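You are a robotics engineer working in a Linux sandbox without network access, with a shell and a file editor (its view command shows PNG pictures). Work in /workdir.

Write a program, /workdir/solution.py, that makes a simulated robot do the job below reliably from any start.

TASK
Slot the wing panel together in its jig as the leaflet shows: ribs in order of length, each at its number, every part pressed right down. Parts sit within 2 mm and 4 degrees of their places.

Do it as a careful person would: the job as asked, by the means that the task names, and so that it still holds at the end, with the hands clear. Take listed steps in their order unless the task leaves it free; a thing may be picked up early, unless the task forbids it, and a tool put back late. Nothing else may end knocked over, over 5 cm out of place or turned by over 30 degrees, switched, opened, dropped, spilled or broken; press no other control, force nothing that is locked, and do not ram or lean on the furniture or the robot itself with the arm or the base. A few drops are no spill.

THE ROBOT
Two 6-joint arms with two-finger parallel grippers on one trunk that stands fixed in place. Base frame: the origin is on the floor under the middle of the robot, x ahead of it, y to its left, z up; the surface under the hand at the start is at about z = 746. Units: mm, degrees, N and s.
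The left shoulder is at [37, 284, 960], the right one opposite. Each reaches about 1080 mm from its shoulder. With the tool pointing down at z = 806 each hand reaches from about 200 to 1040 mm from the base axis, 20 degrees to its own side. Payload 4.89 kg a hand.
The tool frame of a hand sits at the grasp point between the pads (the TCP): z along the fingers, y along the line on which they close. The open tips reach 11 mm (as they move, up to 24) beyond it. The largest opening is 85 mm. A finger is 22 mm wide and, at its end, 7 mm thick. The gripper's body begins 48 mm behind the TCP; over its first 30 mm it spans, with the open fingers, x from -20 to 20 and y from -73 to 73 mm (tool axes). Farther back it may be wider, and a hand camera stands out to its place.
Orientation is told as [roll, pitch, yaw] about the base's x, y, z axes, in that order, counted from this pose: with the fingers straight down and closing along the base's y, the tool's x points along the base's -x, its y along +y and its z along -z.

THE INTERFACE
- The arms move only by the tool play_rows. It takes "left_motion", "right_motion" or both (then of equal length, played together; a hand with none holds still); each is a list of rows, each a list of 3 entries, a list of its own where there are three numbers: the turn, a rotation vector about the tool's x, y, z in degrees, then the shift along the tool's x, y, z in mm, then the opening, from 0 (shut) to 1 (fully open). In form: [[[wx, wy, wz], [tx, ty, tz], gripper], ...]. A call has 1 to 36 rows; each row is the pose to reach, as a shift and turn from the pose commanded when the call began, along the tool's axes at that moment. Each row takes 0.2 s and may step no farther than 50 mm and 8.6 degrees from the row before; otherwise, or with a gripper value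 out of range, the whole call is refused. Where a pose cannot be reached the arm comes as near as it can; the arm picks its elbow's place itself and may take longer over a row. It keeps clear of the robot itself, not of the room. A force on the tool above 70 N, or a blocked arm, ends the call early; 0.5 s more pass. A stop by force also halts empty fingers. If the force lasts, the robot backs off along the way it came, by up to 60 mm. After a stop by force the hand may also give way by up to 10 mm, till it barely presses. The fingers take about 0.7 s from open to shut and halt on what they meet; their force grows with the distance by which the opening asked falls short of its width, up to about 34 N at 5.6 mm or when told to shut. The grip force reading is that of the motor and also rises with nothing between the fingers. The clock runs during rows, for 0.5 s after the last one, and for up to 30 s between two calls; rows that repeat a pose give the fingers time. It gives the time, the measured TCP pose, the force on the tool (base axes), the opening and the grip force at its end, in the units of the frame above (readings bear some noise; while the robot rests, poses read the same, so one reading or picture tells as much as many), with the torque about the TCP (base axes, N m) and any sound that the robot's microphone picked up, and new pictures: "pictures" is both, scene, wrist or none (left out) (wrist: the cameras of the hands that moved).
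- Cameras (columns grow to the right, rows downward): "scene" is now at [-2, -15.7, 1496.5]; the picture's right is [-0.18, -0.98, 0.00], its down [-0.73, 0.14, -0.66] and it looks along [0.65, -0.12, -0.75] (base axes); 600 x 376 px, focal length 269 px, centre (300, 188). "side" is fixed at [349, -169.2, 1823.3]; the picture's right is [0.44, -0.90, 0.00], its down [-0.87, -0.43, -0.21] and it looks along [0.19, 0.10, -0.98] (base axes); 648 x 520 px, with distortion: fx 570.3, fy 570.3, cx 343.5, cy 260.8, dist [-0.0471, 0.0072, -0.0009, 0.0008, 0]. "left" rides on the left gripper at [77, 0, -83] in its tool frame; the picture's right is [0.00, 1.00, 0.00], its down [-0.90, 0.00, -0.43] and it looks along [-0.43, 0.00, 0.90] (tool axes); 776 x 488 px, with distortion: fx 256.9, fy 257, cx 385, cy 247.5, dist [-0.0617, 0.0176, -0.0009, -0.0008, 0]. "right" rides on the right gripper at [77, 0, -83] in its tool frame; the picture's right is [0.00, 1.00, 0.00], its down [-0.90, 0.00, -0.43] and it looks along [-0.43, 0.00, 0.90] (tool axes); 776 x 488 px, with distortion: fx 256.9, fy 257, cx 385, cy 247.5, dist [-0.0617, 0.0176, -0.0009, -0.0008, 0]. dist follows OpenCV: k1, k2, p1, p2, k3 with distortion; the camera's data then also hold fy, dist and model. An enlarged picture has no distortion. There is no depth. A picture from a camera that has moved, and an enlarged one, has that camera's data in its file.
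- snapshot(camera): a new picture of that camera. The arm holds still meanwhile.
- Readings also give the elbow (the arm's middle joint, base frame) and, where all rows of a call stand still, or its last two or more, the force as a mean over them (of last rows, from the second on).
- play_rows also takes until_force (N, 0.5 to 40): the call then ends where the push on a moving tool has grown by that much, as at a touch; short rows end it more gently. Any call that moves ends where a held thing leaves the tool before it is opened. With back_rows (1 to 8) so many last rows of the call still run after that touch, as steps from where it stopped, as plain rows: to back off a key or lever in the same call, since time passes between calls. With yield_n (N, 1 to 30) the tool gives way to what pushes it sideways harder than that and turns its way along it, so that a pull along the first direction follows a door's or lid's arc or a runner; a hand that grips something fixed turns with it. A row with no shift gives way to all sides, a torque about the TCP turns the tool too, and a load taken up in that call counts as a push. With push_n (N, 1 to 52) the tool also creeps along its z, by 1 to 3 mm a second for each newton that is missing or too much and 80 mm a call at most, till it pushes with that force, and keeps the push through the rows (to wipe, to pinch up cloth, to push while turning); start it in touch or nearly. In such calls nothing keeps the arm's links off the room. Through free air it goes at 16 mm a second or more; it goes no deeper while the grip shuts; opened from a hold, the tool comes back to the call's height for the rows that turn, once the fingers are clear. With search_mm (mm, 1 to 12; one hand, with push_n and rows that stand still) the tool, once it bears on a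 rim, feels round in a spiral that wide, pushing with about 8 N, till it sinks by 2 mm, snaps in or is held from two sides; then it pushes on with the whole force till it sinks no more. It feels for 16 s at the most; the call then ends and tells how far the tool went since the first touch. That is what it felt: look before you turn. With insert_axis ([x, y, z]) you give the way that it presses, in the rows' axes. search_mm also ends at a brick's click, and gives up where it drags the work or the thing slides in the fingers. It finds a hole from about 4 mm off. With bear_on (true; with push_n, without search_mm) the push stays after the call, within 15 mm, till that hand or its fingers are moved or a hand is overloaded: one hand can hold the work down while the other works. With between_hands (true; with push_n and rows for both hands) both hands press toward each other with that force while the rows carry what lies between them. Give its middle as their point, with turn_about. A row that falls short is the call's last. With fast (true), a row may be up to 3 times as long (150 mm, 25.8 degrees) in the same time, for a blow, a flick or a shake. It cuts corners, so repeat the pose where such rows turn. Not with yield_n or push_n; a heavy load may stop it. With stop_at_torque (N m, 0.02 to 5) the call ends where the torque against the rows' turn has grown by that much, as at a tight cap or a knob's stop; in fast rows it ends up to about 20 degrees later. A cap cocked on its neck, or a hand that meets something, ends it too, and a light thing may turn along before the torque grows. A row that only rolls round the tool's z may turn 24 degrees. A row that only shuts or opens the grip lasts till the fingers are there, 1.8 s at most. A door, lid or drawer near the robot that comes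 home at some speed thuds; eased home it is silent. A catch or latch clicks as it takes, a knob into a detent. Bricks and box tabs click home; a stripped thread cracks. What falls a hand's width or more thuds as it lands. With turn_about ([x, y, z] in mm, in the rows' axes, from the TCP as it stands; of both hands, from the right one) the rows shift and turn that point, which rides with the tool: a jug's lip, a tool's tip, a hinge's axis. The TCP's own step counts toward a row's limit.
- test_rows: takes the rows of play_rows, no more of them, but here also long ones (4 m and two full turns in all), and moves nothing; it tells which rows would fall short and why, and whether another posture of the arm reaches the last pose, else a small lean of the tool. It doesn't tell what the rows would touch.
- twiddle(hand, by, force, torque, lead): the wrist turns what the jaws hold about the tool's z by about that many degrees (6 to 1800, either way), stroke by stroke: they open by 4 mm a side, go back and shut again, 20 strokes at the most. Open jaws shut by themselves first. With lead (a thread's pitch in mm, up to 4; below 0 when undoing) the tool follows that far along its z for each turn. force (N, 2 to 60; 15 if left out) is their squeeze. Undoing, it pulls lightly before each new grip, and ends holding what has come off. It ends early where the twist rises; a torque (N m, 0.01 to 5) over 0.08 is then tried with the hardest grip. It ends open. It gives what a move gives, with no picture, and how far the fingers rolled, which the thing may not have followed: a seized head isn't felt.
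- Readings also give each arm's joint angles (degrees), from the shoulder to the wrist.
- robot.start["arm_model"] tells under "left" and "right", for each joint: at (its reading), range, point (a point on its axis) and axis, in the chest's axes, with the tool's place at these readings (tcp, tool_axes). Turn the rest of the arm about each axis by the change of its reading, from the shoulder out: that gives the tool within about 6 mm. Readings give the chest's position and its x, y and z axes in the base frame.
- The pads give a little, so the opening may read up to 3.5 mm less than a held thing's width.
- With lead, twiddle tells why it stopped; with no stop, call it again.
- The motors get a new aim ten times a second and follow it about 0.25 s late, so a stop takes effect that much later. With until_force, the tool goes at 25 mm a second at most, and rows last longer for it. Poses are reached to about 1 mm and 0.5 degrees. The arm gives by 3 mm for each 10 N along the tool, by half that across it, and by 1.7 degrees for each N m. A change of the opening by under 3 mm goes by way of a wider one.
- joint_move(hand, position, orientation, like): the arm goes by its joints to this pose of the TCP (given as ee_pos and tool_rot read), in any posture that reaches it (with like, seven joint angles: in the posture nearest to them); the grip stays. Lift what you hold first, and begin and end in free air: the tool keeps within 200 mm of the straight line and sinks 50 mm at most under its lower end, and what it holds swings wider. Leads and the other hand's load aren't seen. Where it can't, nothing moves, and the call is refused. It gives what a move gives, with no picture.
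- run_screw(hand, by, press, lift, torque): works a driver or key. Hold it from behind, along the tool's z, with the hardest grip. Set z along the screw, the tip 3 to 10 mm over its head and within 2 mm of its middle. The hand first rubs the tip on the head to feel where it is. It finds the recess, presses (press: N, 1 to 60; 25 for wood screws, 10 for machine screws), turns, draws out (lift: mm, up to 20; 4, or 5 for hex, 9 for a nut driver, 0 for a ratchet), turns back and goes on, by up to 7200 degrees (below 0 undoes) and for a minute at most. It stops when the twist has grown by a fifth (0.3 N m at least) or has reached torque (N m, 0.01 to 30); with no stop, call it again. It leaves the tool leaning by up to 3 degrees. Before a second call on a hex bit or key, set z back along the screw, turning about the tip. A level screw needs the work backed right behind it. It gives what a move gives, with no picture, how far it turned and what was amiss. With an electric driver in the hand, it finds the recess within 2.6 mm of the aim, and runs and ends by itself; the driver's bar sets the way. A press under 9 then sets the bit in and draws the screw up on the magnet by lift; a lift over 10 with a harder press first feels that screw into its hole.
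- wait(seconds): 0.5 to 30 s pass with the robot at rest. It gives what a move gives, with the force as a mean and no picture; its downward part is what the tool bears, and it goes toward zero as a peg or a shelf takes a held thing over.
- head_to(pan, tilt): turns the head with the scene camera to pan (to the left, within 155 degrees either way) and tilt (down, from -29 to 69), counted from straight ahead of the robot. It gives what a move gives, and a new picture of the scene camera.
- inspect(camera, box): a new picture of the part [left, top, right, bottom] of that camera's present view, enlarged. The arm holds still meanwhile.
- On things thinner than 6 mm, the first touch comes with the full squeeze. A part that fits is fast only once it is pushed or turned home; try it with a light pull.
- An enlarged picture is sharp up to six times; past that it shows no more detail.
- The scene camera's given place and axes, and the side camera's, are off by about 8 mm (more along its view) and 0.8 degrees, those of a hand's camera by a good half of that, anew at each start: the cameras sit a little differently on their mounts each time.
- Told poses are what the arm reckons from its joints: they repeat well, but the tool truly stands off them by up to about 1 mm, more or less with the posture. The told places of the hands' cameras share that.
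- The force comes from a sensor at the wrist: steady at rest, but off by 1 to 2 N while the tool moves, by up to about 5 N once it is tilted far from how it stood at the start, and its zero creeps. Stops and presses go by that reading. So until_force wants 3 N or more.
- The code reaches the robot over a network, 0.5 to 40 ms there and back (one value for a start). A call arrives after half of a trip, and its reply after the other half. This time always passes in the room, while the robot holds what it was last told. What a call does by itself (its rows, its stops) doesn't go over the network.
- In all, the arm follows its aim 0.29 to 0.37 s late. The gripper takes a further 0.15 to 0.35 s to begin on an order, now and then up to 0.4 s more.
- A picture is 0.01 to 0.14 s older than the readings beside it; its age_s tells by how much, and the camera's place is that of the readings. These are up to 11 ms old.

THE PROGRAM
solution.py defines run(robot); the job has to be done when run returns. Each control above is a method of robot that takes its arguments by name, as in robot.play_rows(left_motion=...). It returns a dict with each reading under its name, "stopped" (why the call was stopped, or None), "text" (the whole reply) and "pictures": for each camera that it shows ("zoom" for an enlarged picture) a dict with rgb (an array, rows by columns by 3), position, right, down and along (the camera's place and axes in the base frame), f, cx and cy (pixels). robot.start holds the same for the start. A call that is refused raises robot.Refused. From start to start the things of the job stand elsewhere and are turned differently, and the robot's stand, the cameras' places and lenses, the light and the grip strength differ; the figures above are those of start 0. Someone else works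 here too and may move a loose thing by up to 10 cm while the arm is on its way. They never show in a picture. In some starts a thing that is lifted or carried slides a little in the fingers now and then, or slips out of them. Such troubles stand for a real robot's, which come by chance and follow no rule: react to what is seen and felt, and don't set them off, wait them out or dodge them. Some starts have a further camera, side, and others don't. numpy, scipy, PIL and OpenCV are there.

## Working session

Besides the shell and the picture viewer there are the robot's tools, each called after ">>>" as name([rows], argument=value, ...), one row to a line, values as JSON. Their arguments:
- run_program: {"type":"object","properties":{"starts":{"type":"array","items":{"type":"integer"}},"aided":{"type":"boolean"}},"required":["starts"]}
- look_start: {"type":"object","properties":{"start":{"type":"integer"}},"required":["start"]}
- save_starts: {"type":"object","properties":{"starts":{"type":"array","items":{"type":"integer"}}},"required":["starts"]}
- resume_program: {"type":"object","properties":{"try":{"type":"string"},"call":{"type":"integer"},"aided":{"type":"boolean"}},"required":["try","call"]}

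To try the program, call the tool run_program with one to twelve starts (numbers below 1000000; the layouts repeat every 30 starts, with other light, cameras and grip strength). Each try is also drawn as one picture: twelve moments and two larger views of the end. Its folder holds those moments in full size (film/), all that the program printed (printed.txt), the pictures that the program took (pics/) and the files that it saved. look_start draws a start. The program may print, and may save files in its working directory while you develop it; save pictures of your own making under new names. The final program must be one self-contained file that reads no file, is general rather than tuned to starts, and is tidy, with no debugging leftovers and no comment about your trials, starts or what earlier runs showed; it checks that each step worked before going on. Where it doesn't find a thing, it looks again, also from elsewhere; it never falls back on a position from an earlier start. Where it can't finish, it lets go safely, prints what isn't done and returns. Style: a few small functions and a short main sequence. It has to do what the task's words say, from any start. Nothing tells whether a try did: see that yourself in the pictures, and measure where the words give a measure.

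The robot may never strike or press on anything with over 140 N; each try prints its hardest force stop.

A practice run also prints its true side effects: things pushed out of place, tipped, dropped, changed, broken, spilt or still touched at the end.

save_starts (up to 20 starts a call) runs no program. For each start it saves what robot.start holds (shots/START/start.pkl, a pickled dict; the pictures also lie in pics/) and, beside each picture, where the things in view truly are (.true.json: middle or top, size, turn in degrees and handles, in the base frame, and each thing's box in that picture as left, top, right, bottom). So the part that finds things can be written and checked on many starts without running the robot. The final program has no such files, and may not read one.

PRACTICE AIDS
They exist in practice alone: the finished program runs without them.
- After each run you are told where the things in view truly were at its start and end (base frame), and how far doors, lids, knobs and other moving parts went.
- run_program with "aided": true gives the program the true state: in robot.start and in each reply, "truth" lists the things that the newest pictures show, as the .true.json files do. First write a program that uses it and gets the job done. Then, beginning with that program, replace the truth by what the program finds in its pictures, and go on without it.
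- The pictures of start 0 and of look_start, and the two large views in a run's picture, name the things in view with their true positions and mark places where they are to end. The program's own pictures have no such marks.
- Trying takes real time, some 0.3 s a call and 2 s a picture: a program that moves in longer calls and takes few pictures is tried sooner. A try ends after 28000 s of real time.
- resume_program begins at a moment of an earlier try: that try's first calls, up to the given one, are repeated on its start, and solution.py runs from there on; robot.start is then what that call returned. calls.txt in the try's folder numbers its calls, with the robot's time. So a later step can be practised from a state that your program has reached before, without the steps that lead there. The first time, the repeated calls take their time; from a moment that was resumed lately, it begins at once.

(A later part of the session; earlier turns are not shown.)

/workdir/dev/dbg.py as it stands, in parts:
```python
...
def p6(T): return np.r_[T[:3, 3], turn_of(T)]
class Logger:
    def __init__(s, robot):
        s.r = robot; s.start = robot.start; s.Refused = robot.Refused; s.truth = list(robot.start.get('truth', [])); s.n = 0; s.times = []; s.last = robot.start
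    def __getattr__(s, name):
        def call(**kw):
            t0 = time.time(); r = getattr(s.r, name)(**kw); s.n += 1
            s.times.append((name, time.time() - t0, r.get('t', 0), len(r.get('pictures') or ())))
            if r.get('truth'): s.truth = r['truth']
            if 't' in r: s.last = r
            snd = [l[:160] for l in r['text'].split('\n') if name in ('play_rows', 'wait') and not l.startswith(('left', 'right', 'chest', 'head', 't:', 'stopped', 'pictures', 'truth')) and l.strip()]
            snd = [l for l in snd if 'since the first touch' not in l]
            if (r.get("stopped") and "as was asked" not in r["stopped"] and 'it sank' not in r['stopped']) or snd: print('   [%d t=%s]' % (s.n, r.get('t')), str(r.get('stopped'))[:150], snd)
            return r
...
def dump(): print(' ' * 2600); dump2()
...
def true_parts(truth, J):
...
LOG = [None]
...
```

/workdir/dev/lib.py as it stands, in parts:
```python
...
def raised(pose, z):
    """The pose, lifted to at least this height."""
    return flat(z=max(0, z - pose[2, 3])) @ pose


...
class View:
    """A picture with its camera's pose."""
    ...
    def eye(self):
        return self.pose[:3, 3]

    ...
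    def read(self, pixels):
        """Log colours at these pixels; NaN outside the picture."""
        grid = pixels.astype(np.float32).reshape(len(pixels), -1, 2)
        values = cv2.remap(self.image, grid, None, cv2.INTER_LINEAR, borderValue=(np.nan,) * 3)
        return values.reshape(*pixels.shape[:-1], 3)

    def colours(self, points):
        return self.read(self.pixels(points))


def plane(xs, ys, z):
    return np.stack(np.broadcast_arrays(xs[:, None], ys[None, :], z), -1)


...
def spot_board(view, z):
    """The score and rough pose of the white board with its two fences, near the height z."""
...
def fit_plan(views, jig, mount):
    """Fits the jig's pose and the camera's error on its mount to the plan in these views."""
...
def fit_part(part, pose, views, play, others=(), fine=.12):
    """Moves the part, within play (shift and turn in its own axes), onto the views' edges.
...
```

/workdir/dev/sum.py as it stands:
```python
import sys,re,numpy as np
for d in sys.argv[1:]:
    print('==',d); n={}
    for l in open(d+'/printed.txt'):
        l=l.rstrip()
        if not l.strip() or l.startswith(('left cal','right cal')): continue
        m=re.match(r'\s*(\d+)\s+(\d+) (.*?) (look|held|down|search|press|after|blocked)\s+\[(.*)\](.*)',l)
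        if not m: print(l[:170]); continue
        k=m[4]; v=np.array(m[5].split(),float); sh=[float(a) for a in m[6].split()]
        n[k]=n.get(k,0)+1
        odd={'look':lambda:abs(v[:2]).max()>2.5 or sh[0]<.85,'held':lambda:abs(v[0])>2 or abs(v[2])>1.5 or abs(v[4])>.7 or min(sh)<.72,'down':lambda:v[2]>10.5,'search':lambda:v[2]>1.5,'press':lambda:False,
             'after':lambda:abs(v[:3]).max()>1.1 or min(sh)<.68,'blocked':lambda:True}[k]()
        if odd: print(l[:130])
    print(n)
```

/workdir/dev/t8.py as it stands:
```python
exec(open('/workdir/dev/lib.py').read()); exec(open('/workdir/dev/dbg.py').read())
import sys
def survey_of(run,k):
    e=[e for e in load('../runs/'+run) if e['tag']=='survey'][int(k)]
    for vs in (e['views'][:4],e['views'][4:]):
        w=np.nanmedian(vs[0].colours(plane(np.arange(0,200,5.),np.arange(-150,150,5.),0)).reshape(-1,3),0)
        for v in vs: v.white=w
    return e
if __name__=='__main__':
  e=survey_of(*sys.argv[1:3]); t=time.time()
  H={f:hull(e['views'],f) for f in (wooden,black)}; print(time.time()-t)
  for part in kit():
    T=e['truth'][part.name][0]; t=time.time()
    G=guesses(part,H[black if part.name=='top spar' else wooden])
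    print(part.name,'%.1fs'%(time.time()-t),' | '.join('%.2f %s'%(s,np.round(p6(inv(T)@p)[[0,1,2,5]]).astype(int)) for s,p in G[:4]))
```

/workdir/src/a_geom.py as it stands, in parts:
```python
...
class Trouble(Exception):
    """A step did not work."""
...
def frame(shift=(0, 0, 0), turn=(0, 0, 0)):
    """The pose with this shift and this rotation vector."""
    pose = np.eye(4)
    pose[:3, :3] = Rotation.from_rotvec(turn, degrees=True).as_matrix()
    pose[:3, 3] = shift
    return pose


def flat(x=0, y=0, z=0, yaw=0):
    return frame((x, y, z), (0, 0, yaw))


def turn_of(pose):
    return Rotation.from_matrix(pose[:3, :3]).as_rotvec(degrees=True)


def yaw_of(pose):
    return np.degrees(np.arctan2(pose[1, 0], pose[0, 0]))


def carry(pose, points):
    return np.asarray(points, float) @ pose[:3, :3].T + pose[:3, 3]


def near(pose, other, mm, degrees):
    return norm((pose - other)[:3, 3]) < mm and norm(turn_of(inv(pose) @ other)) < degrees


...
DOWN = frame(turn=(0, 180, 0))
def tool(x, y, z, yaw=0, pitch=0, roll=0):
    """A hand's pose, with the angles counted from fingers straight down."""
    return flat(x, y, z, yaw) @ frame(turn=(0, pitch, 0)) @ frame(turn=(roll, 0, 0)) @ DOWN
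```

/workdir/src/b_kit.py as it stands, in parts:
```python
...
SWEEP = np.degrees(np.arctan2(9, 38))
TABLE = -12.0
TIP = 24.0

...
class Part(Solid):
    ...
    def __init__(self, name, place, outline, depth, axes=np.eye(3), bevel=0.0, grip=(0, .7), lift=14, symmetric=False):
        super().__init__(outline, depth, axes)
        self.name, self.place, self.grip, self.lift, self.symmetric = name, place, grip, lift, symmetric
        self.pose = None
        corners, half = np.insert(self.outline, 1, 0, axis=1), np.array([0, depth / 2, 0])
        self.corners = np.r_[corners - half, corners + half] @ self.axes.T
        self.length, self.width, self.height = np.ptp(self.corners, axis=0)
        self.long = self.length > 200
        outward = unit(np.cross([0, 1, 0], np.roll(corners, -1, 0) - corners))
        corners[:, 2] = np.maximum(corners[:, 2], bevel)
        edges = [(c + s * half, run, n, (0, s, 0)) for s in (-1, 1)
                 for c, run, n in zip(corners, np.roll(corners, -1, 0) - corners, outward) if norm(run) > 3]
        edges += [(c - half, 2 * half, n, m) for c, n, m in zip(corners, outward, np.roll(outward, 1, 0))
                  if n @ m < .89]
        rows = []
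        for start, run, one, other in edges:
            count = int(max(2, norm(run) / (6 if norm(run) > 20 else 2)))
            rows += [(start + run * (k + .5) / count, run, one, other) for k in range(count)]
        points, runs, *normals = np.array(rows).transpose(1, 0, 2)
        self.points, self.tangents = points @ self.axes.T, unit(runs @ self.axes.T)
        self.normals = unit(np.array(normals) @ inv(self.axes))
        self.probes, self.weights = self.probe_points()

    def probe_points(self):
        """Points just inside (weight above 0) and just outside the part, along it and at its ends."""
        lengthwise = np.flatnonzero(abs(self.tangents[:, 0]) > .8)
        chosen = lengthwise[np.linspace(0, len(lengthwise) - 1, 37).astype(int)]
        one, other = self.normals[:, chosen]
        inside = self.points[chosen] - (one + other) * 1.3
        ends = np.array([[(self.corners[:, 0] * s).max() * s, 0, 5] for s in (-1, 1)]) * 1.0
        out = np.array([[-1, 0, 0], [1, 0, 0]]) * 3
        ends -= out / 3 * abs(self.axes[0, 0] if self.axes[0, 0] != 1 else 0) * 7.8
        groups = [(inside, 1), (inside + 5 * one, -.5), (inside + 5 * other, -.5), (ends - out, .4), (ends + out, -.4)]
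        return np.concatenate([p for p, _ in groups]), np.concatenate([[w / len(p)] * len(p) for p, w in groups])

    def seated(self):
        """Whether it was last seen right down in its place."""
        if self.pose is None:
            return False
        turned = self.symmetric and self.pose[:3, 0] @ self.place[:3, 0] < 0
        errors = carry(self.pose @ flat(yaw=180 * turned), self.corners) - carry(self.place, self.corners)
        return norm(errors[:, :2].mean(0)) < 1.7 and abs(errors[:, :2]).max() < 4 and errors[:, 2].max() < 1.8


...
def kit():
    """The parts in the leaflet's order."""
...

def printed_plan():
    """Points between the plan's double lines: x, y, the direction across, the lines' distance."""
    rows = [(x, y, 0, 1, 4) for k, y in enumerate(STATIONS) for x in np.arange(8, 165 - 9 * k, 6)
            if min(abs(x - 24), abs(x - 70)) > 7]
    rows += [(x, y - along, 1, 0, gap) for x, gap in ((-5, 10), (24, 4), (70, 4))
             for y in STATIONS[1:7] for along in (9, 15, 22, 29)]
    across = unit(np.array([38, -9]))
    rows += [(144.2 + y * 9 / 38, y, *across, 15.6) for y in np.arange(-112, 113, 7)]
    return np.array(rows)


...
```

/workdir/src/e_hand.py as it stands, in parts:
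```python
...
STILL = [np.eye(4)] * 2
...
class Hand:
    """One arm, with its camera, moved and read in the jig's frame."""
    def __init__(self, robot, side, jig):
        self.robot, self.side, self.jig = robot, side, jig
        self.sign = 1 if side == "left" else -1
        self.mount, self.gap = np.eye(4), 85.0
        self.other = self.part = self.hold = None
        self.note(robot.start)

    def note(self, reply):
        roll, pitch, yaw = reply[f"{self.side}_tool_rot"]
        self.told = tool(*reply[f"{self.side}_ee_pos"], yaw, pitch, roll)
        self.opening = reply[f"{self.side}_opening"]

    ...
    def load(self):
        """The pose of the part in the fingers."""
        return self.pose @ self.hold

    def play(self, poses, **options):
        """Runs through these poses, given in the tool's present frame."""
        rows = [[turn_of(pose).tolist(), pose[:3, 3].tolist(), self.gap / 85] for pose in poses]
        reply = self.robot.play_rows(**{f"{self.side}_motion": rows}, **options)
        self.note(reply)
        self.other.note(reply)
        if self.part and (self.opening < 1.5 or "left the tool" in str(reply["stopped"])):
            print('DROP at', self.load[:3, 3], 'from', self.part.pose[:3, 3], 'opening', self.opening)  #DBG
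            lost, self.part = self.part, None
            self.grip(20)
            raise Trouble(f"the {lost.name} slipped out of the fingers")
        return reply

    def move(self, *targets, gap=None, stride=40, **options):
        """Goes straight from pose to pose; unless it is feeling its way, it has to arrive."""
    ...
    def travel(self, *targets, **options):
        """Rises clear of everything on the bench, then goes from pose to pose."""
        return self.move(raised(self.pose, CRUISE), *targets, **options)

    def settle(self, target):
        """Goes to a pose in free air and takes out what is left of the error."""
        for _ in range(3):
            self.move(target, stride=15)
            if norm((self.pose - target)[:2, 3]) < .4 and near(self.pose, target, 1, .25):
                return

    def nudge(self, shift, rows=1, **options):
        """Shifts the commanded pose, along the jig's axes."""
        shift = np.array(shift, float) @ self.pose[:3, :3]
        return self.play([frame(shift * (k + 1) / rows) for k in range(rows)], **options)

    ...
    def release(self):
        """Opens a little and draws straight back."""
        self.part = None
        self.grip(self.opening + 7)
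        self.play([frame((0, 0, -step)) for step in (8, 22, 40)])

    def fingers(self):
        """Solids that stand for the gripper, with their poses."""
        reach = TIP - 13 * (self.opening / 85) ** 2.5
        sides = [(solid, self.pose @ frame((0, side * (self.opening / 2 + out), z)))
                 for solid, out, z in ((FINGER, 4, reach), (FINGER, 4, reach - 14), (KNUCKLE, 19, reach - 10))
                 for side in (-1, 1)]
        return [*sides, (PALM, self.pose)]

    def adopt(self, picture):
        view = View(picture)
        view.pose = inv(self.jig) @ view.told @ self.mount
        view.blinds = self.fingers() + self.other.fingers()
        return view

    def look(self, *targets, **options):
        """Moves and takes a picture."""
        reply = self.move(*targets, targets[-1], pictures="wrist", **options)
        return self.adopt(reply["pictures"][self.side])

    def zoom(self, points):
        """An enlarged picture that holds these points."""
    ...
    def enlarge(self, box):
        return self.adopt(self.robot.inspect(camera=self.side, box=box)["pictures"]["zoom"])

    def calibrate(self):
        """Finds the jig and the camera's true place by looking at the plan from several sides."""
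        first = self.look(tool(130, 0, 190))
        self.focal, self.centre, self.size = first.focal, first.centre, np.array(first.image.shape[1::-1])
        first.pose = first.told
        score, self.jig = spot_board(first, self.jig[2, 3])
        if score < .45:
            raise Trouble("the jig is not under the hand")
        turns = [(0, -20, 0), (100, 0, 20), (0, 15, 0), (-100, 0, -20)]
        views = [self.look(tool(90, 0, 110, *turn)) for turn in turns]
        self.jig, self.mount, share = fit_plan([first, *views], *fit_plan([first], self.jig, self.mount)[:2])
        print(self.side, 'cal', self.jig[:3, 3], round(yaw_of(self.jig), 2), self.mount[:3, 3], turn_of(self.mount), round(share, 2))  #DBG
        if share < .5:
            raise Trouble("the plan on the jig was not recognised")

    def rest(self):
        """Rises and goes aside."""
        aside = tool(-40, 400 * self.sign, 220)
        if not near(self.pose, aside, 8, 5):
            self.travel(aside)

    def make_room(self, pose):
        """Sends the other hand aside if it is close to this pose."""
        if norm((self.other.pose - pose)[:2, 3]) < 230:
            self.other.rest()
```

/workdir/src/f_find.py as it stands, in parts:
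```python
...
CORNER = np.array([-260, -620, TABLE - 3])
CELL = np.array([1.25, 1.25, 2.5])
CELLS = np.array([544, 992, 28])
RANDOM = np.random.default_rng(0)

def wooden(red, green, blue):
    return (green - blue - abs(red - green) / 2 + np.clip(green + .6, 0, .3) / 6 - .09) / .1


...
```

View /workdir/runs/022_start0/film.png

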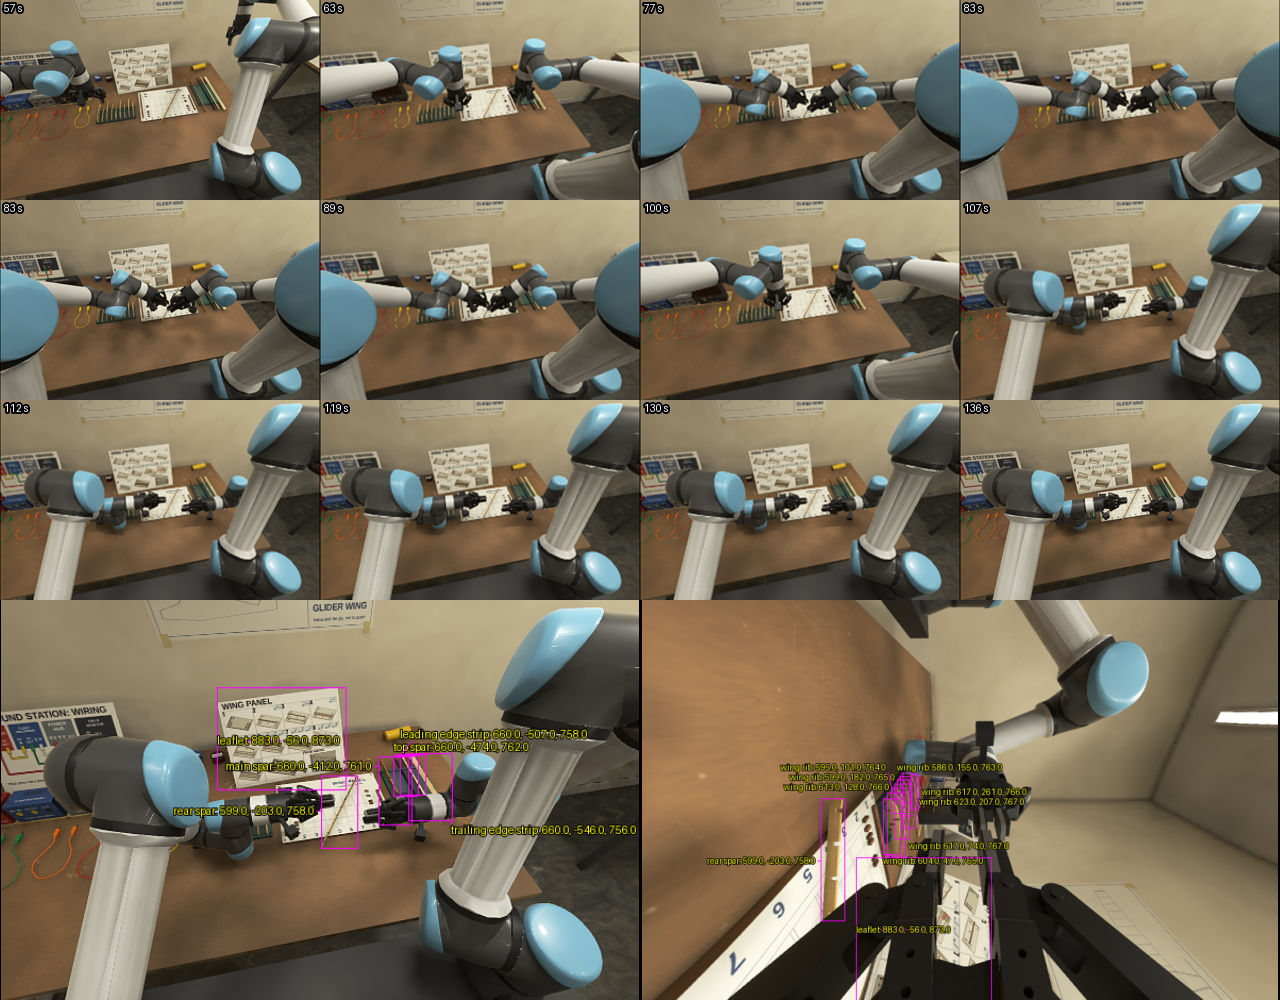

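```bash
cd /workdir
python - <<'EOF'
p='src/a_geom.py'; s=open(p).read()
s=s.replace('''def carry(pose''','''def roll_of(pose):
    return np.degrees(np.arctan2(pose[2, 1], pose[2, 2]))


def rolled(angle):
    return frame(turn=(angle, 0, 0))


def carry(pose''')
s=s.replace("frame(turn=(0, pitch, 0)) @ frame(turn=(roll, 0, 0)) @ DOWN","frame(turn=(0, pitch, 0)) @ rolled(roll) @ DOWN")
open(p,'w').write(s)

p='src/b_kit.py'; s=open(p).read()
a=s.index('    def probe_points'); b=s.index('    def seated')
s=s[:a]+'''    def probe_points(self):
        """Points just inside (weight above 0) and just outside the part, along it and at its ends."""
        lengthwise = np.flatnonzero(abs(self.tangents[:, 0]) > .8)
        chosen = lengthwise[np.linspace(0, len(lengthwise) - 1, 37).astype(int)]
        one, other = self.normals[:, chosen]
        inside = self.points[chosen] - (one + other) * 1.3
        ends = np.array([[x, 0, 5] for x in self.ends])
        out = np.array([[-3, 0, 0], [3, 0, 0]])
        groups = [(inside, 1), (inside + 5 * one, -.5), (inside + 5 * other, -.5), (ends - out, .4), (ends + out, -.4)]
        return np.concatenate([p for p, _ in groups]), np.concatenate([[w / len(p)] * len(p) for p, w in groups])

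'''+s[b:]
s=s.replace('''        self.long = self.length > 200
''','''        self.long = self.length > 200
        self.ends = (np.array([self.low, self.high]) * abs(self.axes[0]).round()).sum(1)
        self.colour = "black" if name == "top spar" else "wood"
''')
open(p,'w').write(s)

p='src/f_find.py'; s=open(p).read()
s=s[:s.index('def wooden')]+'''def likeness(picture, colour):
    """How much each pixel (log colour, white at 0) is of this colour, from 0 to 1."""
    red, green, blue = np.moveaxis(picture, 2, 0)
    if colour == "wood":
        return np.clip((green - blue - abs(red - green) / 2 + np.clip(green + .6, 0, .3) / 6 - .09) / .1, 0, 1)
    tint = abs(red - green) + np.maximum(green - blue, 0) - np.maximum(-green - 1.2, 0) / 4
    return np.clip(np.minimum((-green - .4) / .3, (.17 - tint) / .08), 0, 1)


def hull(views, colour):
    """How well the views agree that each cell over the bench has this colour."""
    xs, ys, zs = (start + step * np.arange(count) for start, step, count in zip(CORNER, CELL, CELLS))
    total, count = np.zeros((2, len(zs), len(xs), len(ys)), np.float32)
    for view in views:
        like = likeness(cv2.GaussianBlur(view.colours(plane(xs, ys, 0)), (3, 3), .6) - view.white, colour)
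        row, col, _ = (view.eye - CORNER) / CELL
        for k, scale in enumerate(1 - zs / view.eye[2]):
            shrink = np.array([[scale, 0, col * (1 - scale)], [0, scale, row * (1 - scale)]])
            layer = cv2.warpAffine(like, shrink, like.shape[::-1], borderValue=np.nan)
            total[k] += np.nan_to_num(layer)
            count[k] += np.isfinite(layer)
    return np.moveaxis(total / (count + .3), 0, 2) ** 2


def erase(cells, part):
    """Takes the cells that a found part accounts for out of the hull."""
    corners = (carry(part.pose, part.corners) - CORNER) / CELL
    mask = np.zeros(CELLS[:2], np.uint8)
    cv2.fillConvexPoly(mask, cv2.convexHull(corners[:, 1::-1].round().astype(np.int32)), 1)
    cells[cv2.dilate(mask, np.ones((5, 5))) > 0, :int(corners[:, 2].max()) + 2] = 0


def poses_of(states):
    """Poses for rows of x, y, z, roll, pitch and yaw."""
    poses = np.tile(np.eye(4), (len(states), 1, 1))
    poses[:, :3, :3] = Rotation.from_euler("xyz", states[:, 3:], degrees=True).as_matrix()
    poses[:, :3, 3] = states[:, :3]
    return poses


def filling(part, cells, poses):
    """How well the part fills the hull, to both its ends and no further, in each of these poses."""
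    points = poses[:, :3, :3] @ part.probes.T + poses[:, :3, 3:]
    index = ((points - CORNER[:, None]) / CELL[:, None] + .5).astype(int)
    return cells[tuple(np.clip(index, 0, CELLS[:, None] - 1).transpose(1, 0, 2))] @ part.weights


def seeds(part, cells, fallen):
    """Random states that lay the part along a streak of the hull, standing or fallen any way."""
    count = 60000 if fallen else 20000
    plan = cells.max(2)
    dx, dy = np.gradient(plan)
    heading = np.arctan2(*(cv2.GaussianBlur(a, (0, 0), 6) for a in (2 * dx * dy, dx * dx - dy * dy))) * 90 / np.pi
    rows, cols = RANDOM.choice(np.argwhere(plan >= min(.4, plan.max())), count).T
    states = np.zeros((count, 6))
    states[:, 5] = heading[rows, cols] + RANDOM.choice([-90, 90], count) + RANDOM.normal(0, 1 + 3 * fallen, count)
    if fallen:
        states[:, 3] = RANDOM.choice([0, 90, 180, -90], count) + RANDOM.uniform(-45, 45, count) * RANDOM.integers(0, 2, count)
        states[:, 4] = RANDOM.normal(0, 1000 / part.length, count) * RANDOM.integers(0, 2, count)
    inside = RANDOM.choice(part.probes[part.weights > 0], count)
    states[:, :3] = CORNER + CELL * np.c_[rows, cols, (cells[rows, cols] + RANDOM.random((count, CELLS[2])) * .1).argmax(1)]
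    states[:, :3] -= (poses_of(states)[:, :3, :3] @ inside[..., None])[..., 0]
    if not fallen:
        states[:, 2] = RANDOM.choice([0, TABLE], count)
    return states


def guesses(part, cells, fallen):
    """The few different poses in which the part fills the hull best."""
    states = seeds(part, cells, fallen)
    lever = 115 / part.length
    scale = np.array([3, .5, fallen * .7, fallen * 4, fallen * lever, lever])
    for spread, keep in ((4, 600), (3, 300), (2, 200), (1.5, 120), (1, 80), (.6, 60)):
        order = np.argsort(-filling(part, cells, poses_of(states)))
        kinds = np.floor((states[order] + (0, 0, 6, 45, 0, 45)) / (14, 7, 12, 90, 999, 90))
        states = states[order[np.sort(np.unique(kinds, axis=0, return_index=True)[1])[:keep * (1 + 2 * fallen)]]]
        steps = RANDOM.normal(0, spread, (len(states), 24, 6)) * scale * RANDOM.integers(0, 2, (len(states), 24, 6))
        steps[:, 0] = 0
        steps[..., :3] = steps[..., :3] @ Rotation.from_euler("z", -states[:, 5:], degrees=True).as_matrix()
        states = (states[:, None] + steps).reshape(-1, 6)
    poses = poses_of(states)
    found, scores = [], filling(part, cells, poses)
    while len(found) < 5 + 4 * fallen and scores.max() > .3:
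        found.append(poses[scores.argmax()])
        apart = abs(states - states[scores.argmax()])
        apart[:, 3:] = abs((apart[:, 3:] + 180) % 360 - 180)
        scores[(norm(apart[:, :2], axis=1) < 12) & (apart[:, 2:] < (6, 30, 6, 30)).all(1)] = 0
    return found


def candidates(part, cells, views, others, fallen):
    """Guesses for the part, each fitted to the views' edges, with its merit."""
    lever = 200 / part.length
    play = (5, 2, 2, 12, lever, lever) if fallen else (5, 2, 0, 0, 0, lever)
    for guess in guesses(part, cells, fallen):
        pose, sides, ends = fit_part(part, guess, views, play, others, fine=.4)
        yield filling(part, cells, guess[None])[0] + sides + ends / 2 - fallen * .1, part, pose


def find_parts(parts, views):
    """Gives each part without a pose the best one that the views show, if any is good enough."""
    hulls = {colour: hull(views, colour) for colour in {part.colour for part in parts if part.pose is None}}
    for part in parts:
        if part.pose is not None and part.colour in hulls:
            erase(hulls[part.colour], part)
    for attitudes, needed in (([False], 1.7), ([False, True], 1.3)):
        found = [candidate for part in parts if part.pose is None for fallen in attitudes
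                 for candidate in candidates(part, hulls[part.colour], views, around(part, parts), fallen)]
        for merit, part, pose in sorted(found, key=lambda candidate: -candidate[0]):
            if part.pose is None and merit > needed and filling(part, hulls[part.colour], pose[None])[0] > .25:
                part.pose = pose
                part.merit = merit  #DBG
                erase(hulls[part.colour], part)
'''
open(p,'w').write(s)

p='src/e_hand.py'; s=open(p).read()
s=s.replace('''        self.mount, self.gap = np.eye(4), 85.0
''','''        self.base = np.add(robot.start["chest position"], robot.start["arm_model"][side]["point"][0])
        self.mount, self.gap, self.white = np.eye(4), 85.0, None
''')
s=s.replace('''    def play(self''','''    def distance(self, pose):
        """How far the arm has to stretch for this pose."""
        return norm((self.jig @ pose)[:2, 3] - self.base[:2])

    def play(self''')
s=s.replace("        view.blinds = self.fingers() + self.other.fingers()\n","        view.blinds, view.white = self.fingers() + self.other.fingers(), self.white\n")
a=s.index('    def calibrate')
s=s[:a]+'''    def calibrate(self):
        """Finds the jig and the camera's true place by looking at the plan from several sides."""
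        self.make_room(flat())
        first = self.look(tool(100, 50 * self.sign, 190))
        self.focal, self.centre, self.size = first.focal, first.centre, np.array(first.image.shape[1::-1])
        first.pose = first.told
        score, jig = spot_board(first, self.jig[2, 3])
        if score < .45:
            raise Trouble("the jig is not under the hand")
        self.jig = jig
        turns = [(0, -20, 0), (100, 0, 20), (0, 15, 0), (-100, 0, -20)]
        views = [self.look(tool(60, 50 * self.sign, 110, *turn)) for turn in turns]
        jig, mount, share = fit_plan([first, *views], *fit_plan([first], jig, self.mount)[:2])
        print(self.side, 'cal', jig[:3, 3], round(yaw_of(jig), 2), mount[:3, 3], turn_of(mount), round(share, 2))  #DBG
        if share < .45:
            raise Trouble("the plan on the jig was not recognised")
        self.jig, self.mount = jig, mount
        self.white = np.nanmedian(first.colours(plane(np.arange(0, 200, 5), np.arange(-150, 150, 5), 0)), (0, 1))

    def rest(self):
        """Rises and goes aside."""
        aside = inv(self.jig) @ tool(450, 520 * self.sign, self.jig[2, 3] + 240)
        if not near(self.pose, aside, 20, 8):
            self.travel(aside)

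    def make_room(self, pose):
        """Sends the other hand aside unless it is well to its own side of this pose."""
        if (self.pose[1, 3] - self.other.pose[1, 3]) * self.sign < 0 or (pose - self.other.pose)[1, 3] * self.sign < 230:
            self.other.rest()
'''
s=s.replace("        if (self.pose[1, 3] - self.other.pose[1, 3]) * self.sign < 0 or (pose - self.other.pose)[1, 3] * self.sign < 230:","        if (pose - self.other.pose)[1, 3] * self.sign < 230:")
s=s.replace('''            lost, self.part = self.part, None
''','''            lost, self.part.pose, self.part = self.part, None, None
''')
open(p,'w').write(s)
EOF
cat > src/g_work.py <<'EOF'
# ---------------------------------------------------------------- picking a part up

STRETCH = 870.0


def around(part, parts):
    """The other parts with their poses."""
    return [(other, other.pose) for other in parts if other is not part and other.pose is not None]


def points_of(others):
    return np.concatenate([np.empty((0, 3)), *(carry(pose, other.points) for other, pose in others)])


def places(part):
    return [part.place, part.place @ flat(yaw=180)][:1 + part.symmetric]


def twist(pose):
    """How far a hand in this pose is turned from straight ahead."""
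    return abs(yaw_of(pose @ DOWN))


def seating_spots(part):
    """Where along the part the fingers may be when it goes into the jig."""
    return part.grip[0] + np.array([0, -38, 38, -76, 76] if part.long else [0])


class Grip:
    """A way to take a part from above, at a spot along it, as it lies rolled by some angle."""

    def __init__(self, part, roll, spot, turned=False, aside=0.0):
        section = carry(rolled(roll), part.points[abs(part.points[:, 0] - spot) < 12])
        low, high = section.min(0), section.max(0)
        self.seats = abs(roll) < 40 and spot in seating_spots(part)
        tips = part.grip[1] if self.seats else low[2] - 1.5
        self.slack = max(1.5, min(high[2] - 6, 14) - tips) if abs(roll) < 40 else 3.5
        self.width, self.depth = high[1] - low[1], high[2] - tips
        self.pose = rolled(-roll) @ flat(spot, (low[1] + high[1]) / 2 + aside, tips + TIP, 180 * turned) @ DOWN

    def clashes(self, pose, points):
        """Whether the open fingers would meet any of these points when the part is at this pose."""
        x, y, z = abs(carry(inv(pose @ self.pose) @ frame(), points) - (0, 0, TIP + 99)).T - np.c_[[0, self.width / 2, 99]]
        return ((x < 13) & (y < 12) & (z > 0) | (x < 21) & (y < 45) & (z > 34)).any()


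def grips(part, others):
    """The ways to take the part where it is, best first."""
    roll, obstacles = roll_of(part.pose), points_of(others)
    further = sorted(np.arange(part.ends[0] + 6, part.ends[1] - 2, 13), key=lambda x: abs(x - part.grip[0] - 65))
    spots = [*seating_spots(part), *further] if abs(roll) < 40 else further
    ahead = twist(part.pose @ Grip(part, roll, 0).pose)
    if part.long:
        turned = ahead + 1.5 * min(twist(place @ DOWN) for place in places(part)) > 225
    else:
        turned = ahead > 130
    for spot in spots:
        for aside in (0, 2.5, -2.5):
            grip = Grip(part, roll, spot, turned, aside)
            if not grip.clashes(part.pose, obstacles):
                yield grip
EOF
echo
```

```text
(no output)
```

```bash
cd /workdir && cat > src/g_work.py <<'EOF'
# ---------------------------------------------------------------- picking a part up

STRETCH = 870.0
LEAN = 40.0


def twist(pose):
    """How far a hand in this pose is turned from straight ahead."""
    return abs(yaw_of(pose @ DOWN))


def seating_spots(part):
    """Where along the part the fingers may be when it goes into the jig."""
    return part.grip[0] + np.array([0, -38, 38, -76, 76] if part.long else [0])


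class Grip:
    """A way to take a part that lies as in this pose from above; pose is the hand's in the part's frame."""

    def __init__(self, part, lying, spot, aside=0.0):
        roll = roll_of(lying)
        section = carry(rolled(roll), part.points[abs(part.points[:, 0] - spot) < 12])
        low, high = section.min(0), section.max(0)
        self.seats = abs(roll) < LEAN and spot in seating_spots(part)
        tips = part.grip[1] if self.seats else low[2] - 1.5
        self.slack = max(1.5, min(high[2] - 6, 14) - tips) if abs(roll) < LEAN else 3.5
        self.width, self.depth = high[1] - low[1], high[2] - tips
        turn = 180 * (abs(yaw_of(lying)) > (90 if part.long else 130))
        self.pose = rolled(-roll) @ flat(spot, (low[1] + high[1]) / 2 + aside, tips + TIP, turn) @ DOWN

    def clashes(self, pose, points):
        """Whether the fingers or knuckles would meet any of these points, with the part at this pose."""
        x, y, z = carry(inv(pose @ self.pose), points).T
        beside, over = abs(y) - self.width / 2, TIP - z
        return ((abs(x) < 13) & (beside < 12) & (over > 0) | (abs(x) < 21) & (beside < 45) & (over > 36)).any()


def grips(part, others):
    """The ways to take the part where it is, best first."""
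    obstacles = points_of(others)
    spots = sorted(np.arange(part.ends[0] + 6, part.ends[1] - 2, 13), key=lambda x: abs(x - part.grip[0] - 65))
    if abs(roll_of(part.pose)) < LEAN:
        spots = [*seating_spots(part), *spots]
    found = (Grip(part, part.pose, spot, aside) for spot in spots for aside in (0, 2.5, -2.5))
    return [grip for grip in found if not grip.clashes(part.pose, obstacles)]


def confirm(part, view, others, shift, turn):
    """Checks in a new picture that the part is still about where it was; returns its pose and share of ends."""
    axes = abs(rolled(-roll_of(part.pose))[:3, :3])
    pose, sides, ends = fit_part(part, part.pose, [view], np.r_[axes @ shift, axes @ (0, 0, turn)], others)
    note(part.name + ' look', [view], pose, part.pose, sides, ends)  #DBG
    if sides < .6:
        raise Trouble(f"the {part.name} is no longer where it was")
    return pose, ends


def approach(hand, part, others):
    """Goes over the part and takes a closer look at where it is."""
    hand.make_room(part.pose)
    above = part.pose @ Grip(part, part.pose, part.grip[0]).pose @ frame((10, 0, -160) if part.long else (-30, 0, -75))
    hand.travel(above, above, gap=85)
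    part.pose, ends = confirm(part, hand.zoom(carry(part.pose, part.points)), others, (6, 6, 0), 2)
    if ends < .5:
        raise Trouble(f"the {part.name} is no longer where it was")


def reach_down(hand, part, grip, others):
    """Lowers the open fingers beside the part; if something is in their way, goes back up."""
    goal = part.pose @ grip.pose
    over = goal @ frame((0, 0, -grip.depth - 5))
    confirm(part, hand.look(over, gap=grip.width + 8), others, (0, 2, 0), .5)
    hand.move(goal, stride=5, until_force=8 if grip.seats else 4)
    short = (inv(hand.pose) @ goal)[2, 3]
    note(part.name + ' reach', [], hand.pose, goal, grip.slack, grip.width, grip.pose[0, 3])  #DBG
    if short > grip.slack:
        hand.move(over, stride=15)
    return short <= grip.slack


def close_on(hand, part, pose, grip):
    """Shuts the fingers on the part, which rights itself between them if it only leans."""
    hand.grip(0)
    hold = inv(hand.pose) @ pose
    lean = roll_of(DOWN @ hold)
    if abs(lean) < 60 and abs(hand.opening - part.width) < 2:
        hold = hold @ rolled(-lean)
        hold[1, 3] = 0
    elif abs(lean) < 8 or not 2.5 < hand.opening < grip.width + 3:
        hand.release()
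        raise Trouble(f"the {part.name} was not between the fingers")
    hand.part, hand.hold, hand.ready = part, hold, grip.seats and abs(roll_of(DOWN @ hold)) < 1


def pick(hand, part, others):
    """Takes the part from above and lifts it."""
    approach(hand, part, others)
    for grip in grips(part, others)[:9]:
        if reach_down(hand, part, grip, others):
            close_on(hand, part, part.pose, grip)
            hand.move(flat(z=12) @ hand.pose, hand.clear(hand.load), stride=20)
            return
    raise Trouble(f"there is no room to take the {part.name}")


def handiest(hands, part):
    """The hand for this part: it has to reach, and a lying part's top has to point to the other hand."""
    lying = abs(roll_of(part.pose)) > LEAN
    left = Grip(part, part.pose, 0).pose[2, 1] < 0 if lying else not part.long
    needed = [part.pose] if lying else [part.pose, part.place]
    return min(hands, key=lambda hand: max(STRETCH, *map(hand.distance, needed)) + (left != (hand.sign > 0)))


def hand_over(giver, others):
    """Passes a part that is held on its side to the other hand, which takes it by its top."""
    part, taker = giver.part, giver.other
    roll = roll_of(DOWN @ giver.hold)
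    place = carry(inv(giver.hold), (0, 0, 0))[0] - part.grip[0]
    if abs(roll) < 65 or abs(place) < 34 or (abs(roll) < 125 and giver.hold[1, 2] * giver.sign > 0):
        raise Trouble(f"the {part.name} has to be taken anew")
    giver.make_room(flat())
    shown = tool(-70, 15 * giver.sign, 150, 0, 0, -45 * giver.sign)
    giver.move(raised(giver.pose, 150), flat(-70, 0, 150) @ DOWN, shown)
    facing = tool(0, 0, 0, 0, 0, 45 * giver.sign) @ DOWN
    lying = inv(facing) @ giver.load
    grip = Grip(part, lying @ rolled(-roll_of(lying) * (abs(roll) < 125)), part.grip[0])
    taker.travel(giver.load @ grip.pose @ frame((-15, 0, -80)), gap=grip.width + 16)
    measure_hold(giver, others, (6, 3, 3, 15, 5, 5))
    goal = giver.load @ grip.pose
    taker.move(goal @ frame((0, 0, -grip.depth - 8)))
    taker.move(goal, stride=5, until_force=4)
    note(part.name + ' handover', [], taker.pose, goal)  #DBG
    close_on(taker, part, giver.load, grip)
    giver.release()
    giver.rest()
    taker.move(flat(*taker.pose[:3, 3]) @ DOWN)
    return taker


def take(hands, part, others):
    """Gets the part into a hand, upright if it can, and returns that hand."""
    hand = handiest(hands, part)
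    hand.make_room(part.place)
    pick(hand, part, others)
    return hand if hand.ready else hand_over(hand, others)


# ---------------------------------------------------------------- putting a part down

def bring(hand, poses, height):
    """Carries the held part to this height over the handiest of these poses, which it returns."""
    goal = min(poses, key=lambda pose: twist(pose @ inv(hand.hold)))
    hand.make_room(goal)
    way = [hand.clear(flat(min(0, 50 - pose[0, 3])) @ pose) for pose in (hand.load, goal)]
    hand.move(*way, hand.clear(goal), flat(z=height) @ goal @ inv(hand.hold))
    return goal


def park(hand, others):
    """Puts the held part on the free bench in front of the jig, as it is held."""
    part, obstacles = hand.part, points_of(others)
    lying = rolled(roll_of(DOWN @ hand.hold))
    x = max((-100, -140, -180), key=lambda x: np.maximum(abs(obstacles[:, 0] - x), abs(obstacles[:, 1]) - 180).min(initial=35))
    z = TABLE - carry(lying, part.corners)[:, 2].min()
    bring(hand, [flat(x, 0, z, yaw) @ lying for yaw in (90, -90)], 12)
    hand.nudge((0, 0, -16), 8, until_force=4)
    part.pose = flat(*hand.load[:2, 3], TABLE, yaw_of(hand.load)) if hand.ready else None
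    hand.release()


def station(part, watcher):
    """Where the free hand watches a part go in."""
    (x, y), side = part.place[:2, 3], watcher.sign
    return tool(x - 140, 55 * side, 185, -8 * side, -26) if part.long else tool(x + 20, y + 170 * side, 130, -90 * side, -25)


def anchored(view, part, others):
    """Corrects a picture of a rib by the seated spars that it shows."""
    shifts = []
    for spar, pose in others[:0 if part.long else 2]:
        found, share, _ = fit_part(spar, pose, [view], (0, 2, 0, 0, 0, 0), [pair for pair in others if pair[0] is not spar])
        if share > .7:
            shifts.append((found - pose)[:3, 3])
    if shifts:
        view.pose = frame(-np.mean(shifts, 0)) @ view.pose
    return view


def measure_hold(hand, others, play):
    """Sees with both cameras how the part sits in the fingers."""
    part = hand.part
    views = [hand.other.zoom(carry(hand.load, part.points)), hand.zoom(carry(hand.pose, [[0, 0, 15], [90, 0, 15]]))]
    views = [anchored(view, part, others + [(part, hand.load)]) if hand.ready else view for view in views]
    pose, sides, ends = fit_part(part, hand.load, views, play, others)
    note(part.name + ' held', views, pose, hand.load, sides, ends)  #DBG
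    if min(sides, ends) < .55:
        raise Trouble(f"the {part.name} was not recognised in the fingers")
    hand.hold = inv(hand.pose) @ pose


def seat(hand, place, others):
    """Lowers the held part into its slots, feeling for them, and presses it down."""
    part = hand.part
    for _ in range(4):
        measure_hold(hand, others, (8, .8, 6, .5, 5, .4))
        hand.settle(flat(z=part.lift) @ place @ inv(hand.hold))
        for _ in range(2):
            hand.nudge((0, 0, place[2, 3] - hand.load[2, 3] - 2), 8, until_force=4)
            note(part.name + ' down', [], hand.load, place)  #DBG
            if hand.load[2, 3] < place[2, 3] + 1.5:
                break
            hand.play(STILL, push_n=8, search_mm=2)
            note(part.name + ' search', [], hand.load, place)  #DBG
            if hand.load[2, 3] < place[2, 3] + 1.5:
                break
        if hand.load[2, 3] < place[2, 3] + 1.5:
            for _ in range(3 * part.long):
                slide = (inv(hand.load) @ place)[0, 3]
                if abs(slide) > .5:
                    hand.nudge(slide * place[:3, 0], 2)
            hand.play(STILL * 2, push_n=15)
            note(part.name + ' press', [], hand.load, place)  #DBG
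            return
        hand.move(flat(z=place[2, 3] + part.lift - hand.load[2, 3]) @ hand.pose, stride=8)
    raise Trouble(f"the {part.name} does not go into its slots")


def fit(hand, others):
    """Seats the held part and checks it with the other hand's camera."""
    part, watcher = hand.part, hand.other
    if not hand.ready or hand.distance(part.place) > STRETCH + 50 or min(twist(p @ inv(hand.hold)) for p in part.places) > 130:
        raise Trouble(f"the {part.name} has to be taken anew")
    place = bring(hand, part.places, part.lift)
    watcher.travel(station(part, watcher), gap=85)
    seat(hand, place, others)
    hand.release()
    view = anchored(watcher.zoom(carry(place, part.points)), part, others + [(part, place)])
    part.pose, sides, ends = fit_part(part, place, [view], (3, .5, 6, .5, 2, .4), others)
    note(part.name + ' after', [view], part.pose, place, sides, ends)  #DBG
    if min(sides, ends) < .55 or not part.seated():
        raise Trouble(f"the {part.name} is not down in its place")


EOF
cat > src/h_main.py <<'EOF'
# ---------------------------------------------------------------- the job

def set_up(robot):
    """Finds the jig, turning the head if need be, and returns both hands, calibrated on it."""
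    score, jig = spot_board(View(robot.start["pictures"]["scene"]), BENCH)
    for pan in (0, -30, 30):
        if score < .45:
            score, jig = spot_board(View(robot.head_to(pan=pan, tilt=50)["pictures"]["scene"]), BENCH)
    if score < .45:
        raise Trouble("the jig is not to be seen")
    left, right = Hand(robot, "left", jig), Hand(robot, "right", jig)
    left.other, right.other = right, left
    return left, right


def look_around(hands, shift):
    """Pictures from over the bench, each taken by the nearer hand."""
    views = []
    for y in (0, -150, -300, -450, 150, 300, 450):
        post = flat(*shift) @ tool(110 if y % 300 else 20, y, 320)
        hand = min(hands, key=lambda hand: hand.distance(post))
        hand.make_room(post)
        hand.travel(post, post, gap=85)
        views.append(hand.enlarge([130, 0, 646, 324]))
    return views


def survey(hands, parts):
    """Checks the seated parts and finds all others, looking from elsewhere too if one is missing."""
    views = []
    for shift in ((0, 0, 0), (-110, 60, -40)):
        views += look_around(hands, shift)
        for part in parts:
            if part.seated():
                pose, sides, ends = fit_part(part, part.pose, views, (4, 2, 5, 0, 200 / part.length, 200 / part.length), around(part, parts), fine=.4)
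                note(part.name + ' check', [], pose, part.pose, sides, ends)  #DBG
                if sides > .55 and abs(carry(pose, part.corners) - carry(part.pose, part.corners)).max() < 3.5:
                    continue
            part.pose = None
        lost = [p for p in parts if p.pose is None]  #DBG
        find_parts(parts, views)
        report(views, lost, hands)  #DBG
        if all(part.pose is not None for part in parts):
            return


def assemble(hands, parts):
    """Fits the parts in their order, after moving the later ones off the jig."""
    for number, part in enumerate(parts):
        if part.seated():
            continue
        if part.pose is None:
            raise Trouble(f"the {part.name} is not to be seen")
        for loose, pose in around(part, parts[number:]):
            x, y, _ = carry(pose, loose.points).T
            if not loose.seated() and ((abs(x - 85) < 105) & (abs(y) < 170)).any():
                park(take(hands, loose, around(loose, parts)), around(loose, parts))
        fit(take(hands, part, around(part, parts)), around(part, parts))


def let_go(hands, parts):
    """Puts down whatever is still held."""
    for hand in hands:
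        if hand.part:
            park(hand, around(hand.part, parts))


def run(robot):
    robot = LOG[0] = Logger(robot)  #DBG
    parts, hands = kit(), ()
    for _ in range(14):
        try:
            hands = hands or set_up(robot)
            let_go(hands, parts)
            for hand in reversed(hands):
                if hand.white is None:
                    hand.calibrate()
            survey(hands, parts)
            if all(part.seated() for part in parts):
                break
            assemble(hands, parts)
        except (Trouble, robot.Refused) as trouble:
            print(trouble)
            print('TROUBLE', robot.n)  #DBG
    let_go(hands, parts)
    for hand in hands:
        hand.rest()
    missing = [part.name for part in parts if not part.seated()]
    print("Not in place: " + ", ".join(missing) if missing else "The wing panel is together.")
    dump()  #DBG
EOF
python - <<'EOF'
p='src/b_kit.py'; s=open(p).read()
s=s.replace("        self.pose = None\n","        self.places = [place, place @ flat(yaw=180)][:1 + symmetric]\n        self.pose = None\n")
s=s.replace("TABLE = -12.0\n","BENCH = 750.0\nTABLE = -12.0\n")
s=s.replace('''def printed_plan''','''def around(part, parts):
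    """The other parts that have been found, with their poses."""
    return [(other, other.pose) for other in parts if other is not part and other.pose is not None]


def points_of(others):
    return np.concatenate([np.empty((0, 3)), *(carry(pose, other.points) for other, pose in others)])


def printed_plan''')
open(p,'w').write(s)
p='src/e_hand.py'; s=open(p).read()
s=s.replace("        self.other = self.part = self.hold = None\n","        self.other = self.part = self.hold = self.ready = None\n")
s=s.replace('''    def distance(self''','''    def clear(self, pose):
        """The hand's pose that has the held part at this pose, but raised clear of the bench."""
        return flat(z=max(0, 45 - carry(pose, self.part.corners)[:, 2].min())) @ pose @ inv(self.hold)

    def distance(self''')
open(p,'w').write(s)
p='src/f_find.py'; s=open(p).read(); open(p,'w').write(s+'\n\n')
p='dev/dbg.py'; s=open(p).read()
s+='''def report(views, lost, hands):
    r = LOG[0]; T = true_parts(r.seen, hands[1].jig) if r else {}; r.seen = []
    keep('survey', views, truth=T, n=r.n, jig=hands[1].jig, found={p.name: p.pose for p in lost})
    for p in lost:
        if p.pose is None: print('  LOST', p.name); continue
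        odd = p.merit < 1.75 or abs(roll_of(p.pose)) > 2 or abs(p.pose[2, 0]) > .02 or len(lost) < 3
        if p.name in T:
            d = p6(inv(T[p.name][0]) @ p.pose); odd |= abs(d[:3]).max() > 2.5 or (abs(d[5]) > 2 and not p.symmetric)
        if odd: print('  FOUND', p.name, '%.2f' % p.merit, p.pose[:3, 3], Rotation.from_matrix(p.pose[:3, :3]).as_euler('xyz', degrees=True), T[p.name][0][:3, 3] if p.name in T else '', T[p.name][1:] if p.name in T else '')
'''
s=s.replace("s.n = 0; s.times","s.seen = []; s.n = 0; s.times").replace("            if 't' in r: s.last = r\n","            if 't' in r: s.last = r\n            if r.get('truth'): s.seen = s.seen[-200:] + r['truth']\n")
open(p,'w').write(s)
p='dev/sum.py'; s=open(p).read()
s=s.replace("|after|blocked)","|after|blocked|reach|check|handover)").replace("'blocked':lambda:True}","'blocked':lambda:True,'handover':lambda:True,'reach':lambda:v[2]<-1.5 or sh[0]==3.5,'check':lambda:abs(v[:3]).max()>1.8 or sh[0]<.65}")
s=s.replace("if not l.strip() or l.startswith(('left cal','right cal')): continue","if not l.strip() or (l.startswith(('left cal','right cal')) and float(l.split()[-1])>.7): continue")
open(p,'w').write(s)
EOF
dev/build.sh dev/dbg.py; cd dev; cat > t10.py <<'EOF'
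__name__='x'; exec(open('/workdir/dev/t8.py').read())
for run,k in zip(sys.argv[1::2],sys.argv[2::2]):
  e=survey_of(run,k); t=time.time(); parts=kit()
  for p in parts:
      p.pose=e['truth'][p.name][0] if p.name in e['truth'] else None
      if not p.seated(): p.pose=None
  lost=[p for p in parts if p.pose is None]
  find_parts(parts,e['views']); print(run,k,'%.0fs'%(time.time()-t),'min merit %.2f'%min(getattr(p,'merit',0) for p in lost))
  for p in lost:
      if p.pose is None: print(' LOST',p.name); continue
      T,tilt,ft=e['truth'][p.name]; d=p6(inv(T)@p.pose)
      if abs(d[:3]).max()>2.5 or tilt>1 or (abs(d[3:]).max()>2 and not p.symmetric): print(' ',p.name,'%.2f'%p.merit,p.pose[:3,3],Rotation.from_matrix(p.pose[:3,:3]).as_euler('xyz',degrees=True),'true',T[:3,3],tilt,ft)
EOF
python t10.py 019_start25 3 019_start25 4 020_start8 0 020_start10 0 020_start19 0 020_start22 0 020_start23 0 019_start6 0
```

```text
019_start25 3 25s min merit 1.82
  rib 3 1.87 [ 42.   199.5  -12.01] [-40.38  -1.18   0.64] true [ 41.75 207.92 -11.35] 29 [740.0, 766.0]
  top spar 1.82 [ 120.44 -293.82   17.07] [-179.35   -1.47  179.98] true [ 120.13 -293.04    0.65] 0 [752.0, 772.0]
019_start25 4 6s min merit 0.00
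 LOST rib 3
020_start8 0 26s min merit 1.93
020_start10 0 27s min merit 1.94
020_start19 0 34s min merit 1.70
020_start22 0 40s min merit 1.74
  top spar 1.74 [ 130.05 -294.21   16.69] [-178.52   -1.55 -179.92] true [ 131.03 -294.41   -0.3 ] 0 [752.0, 772.0]
020_start23 0 27s min merit 1.83
019_start6 0 26s min merit 1.87
```

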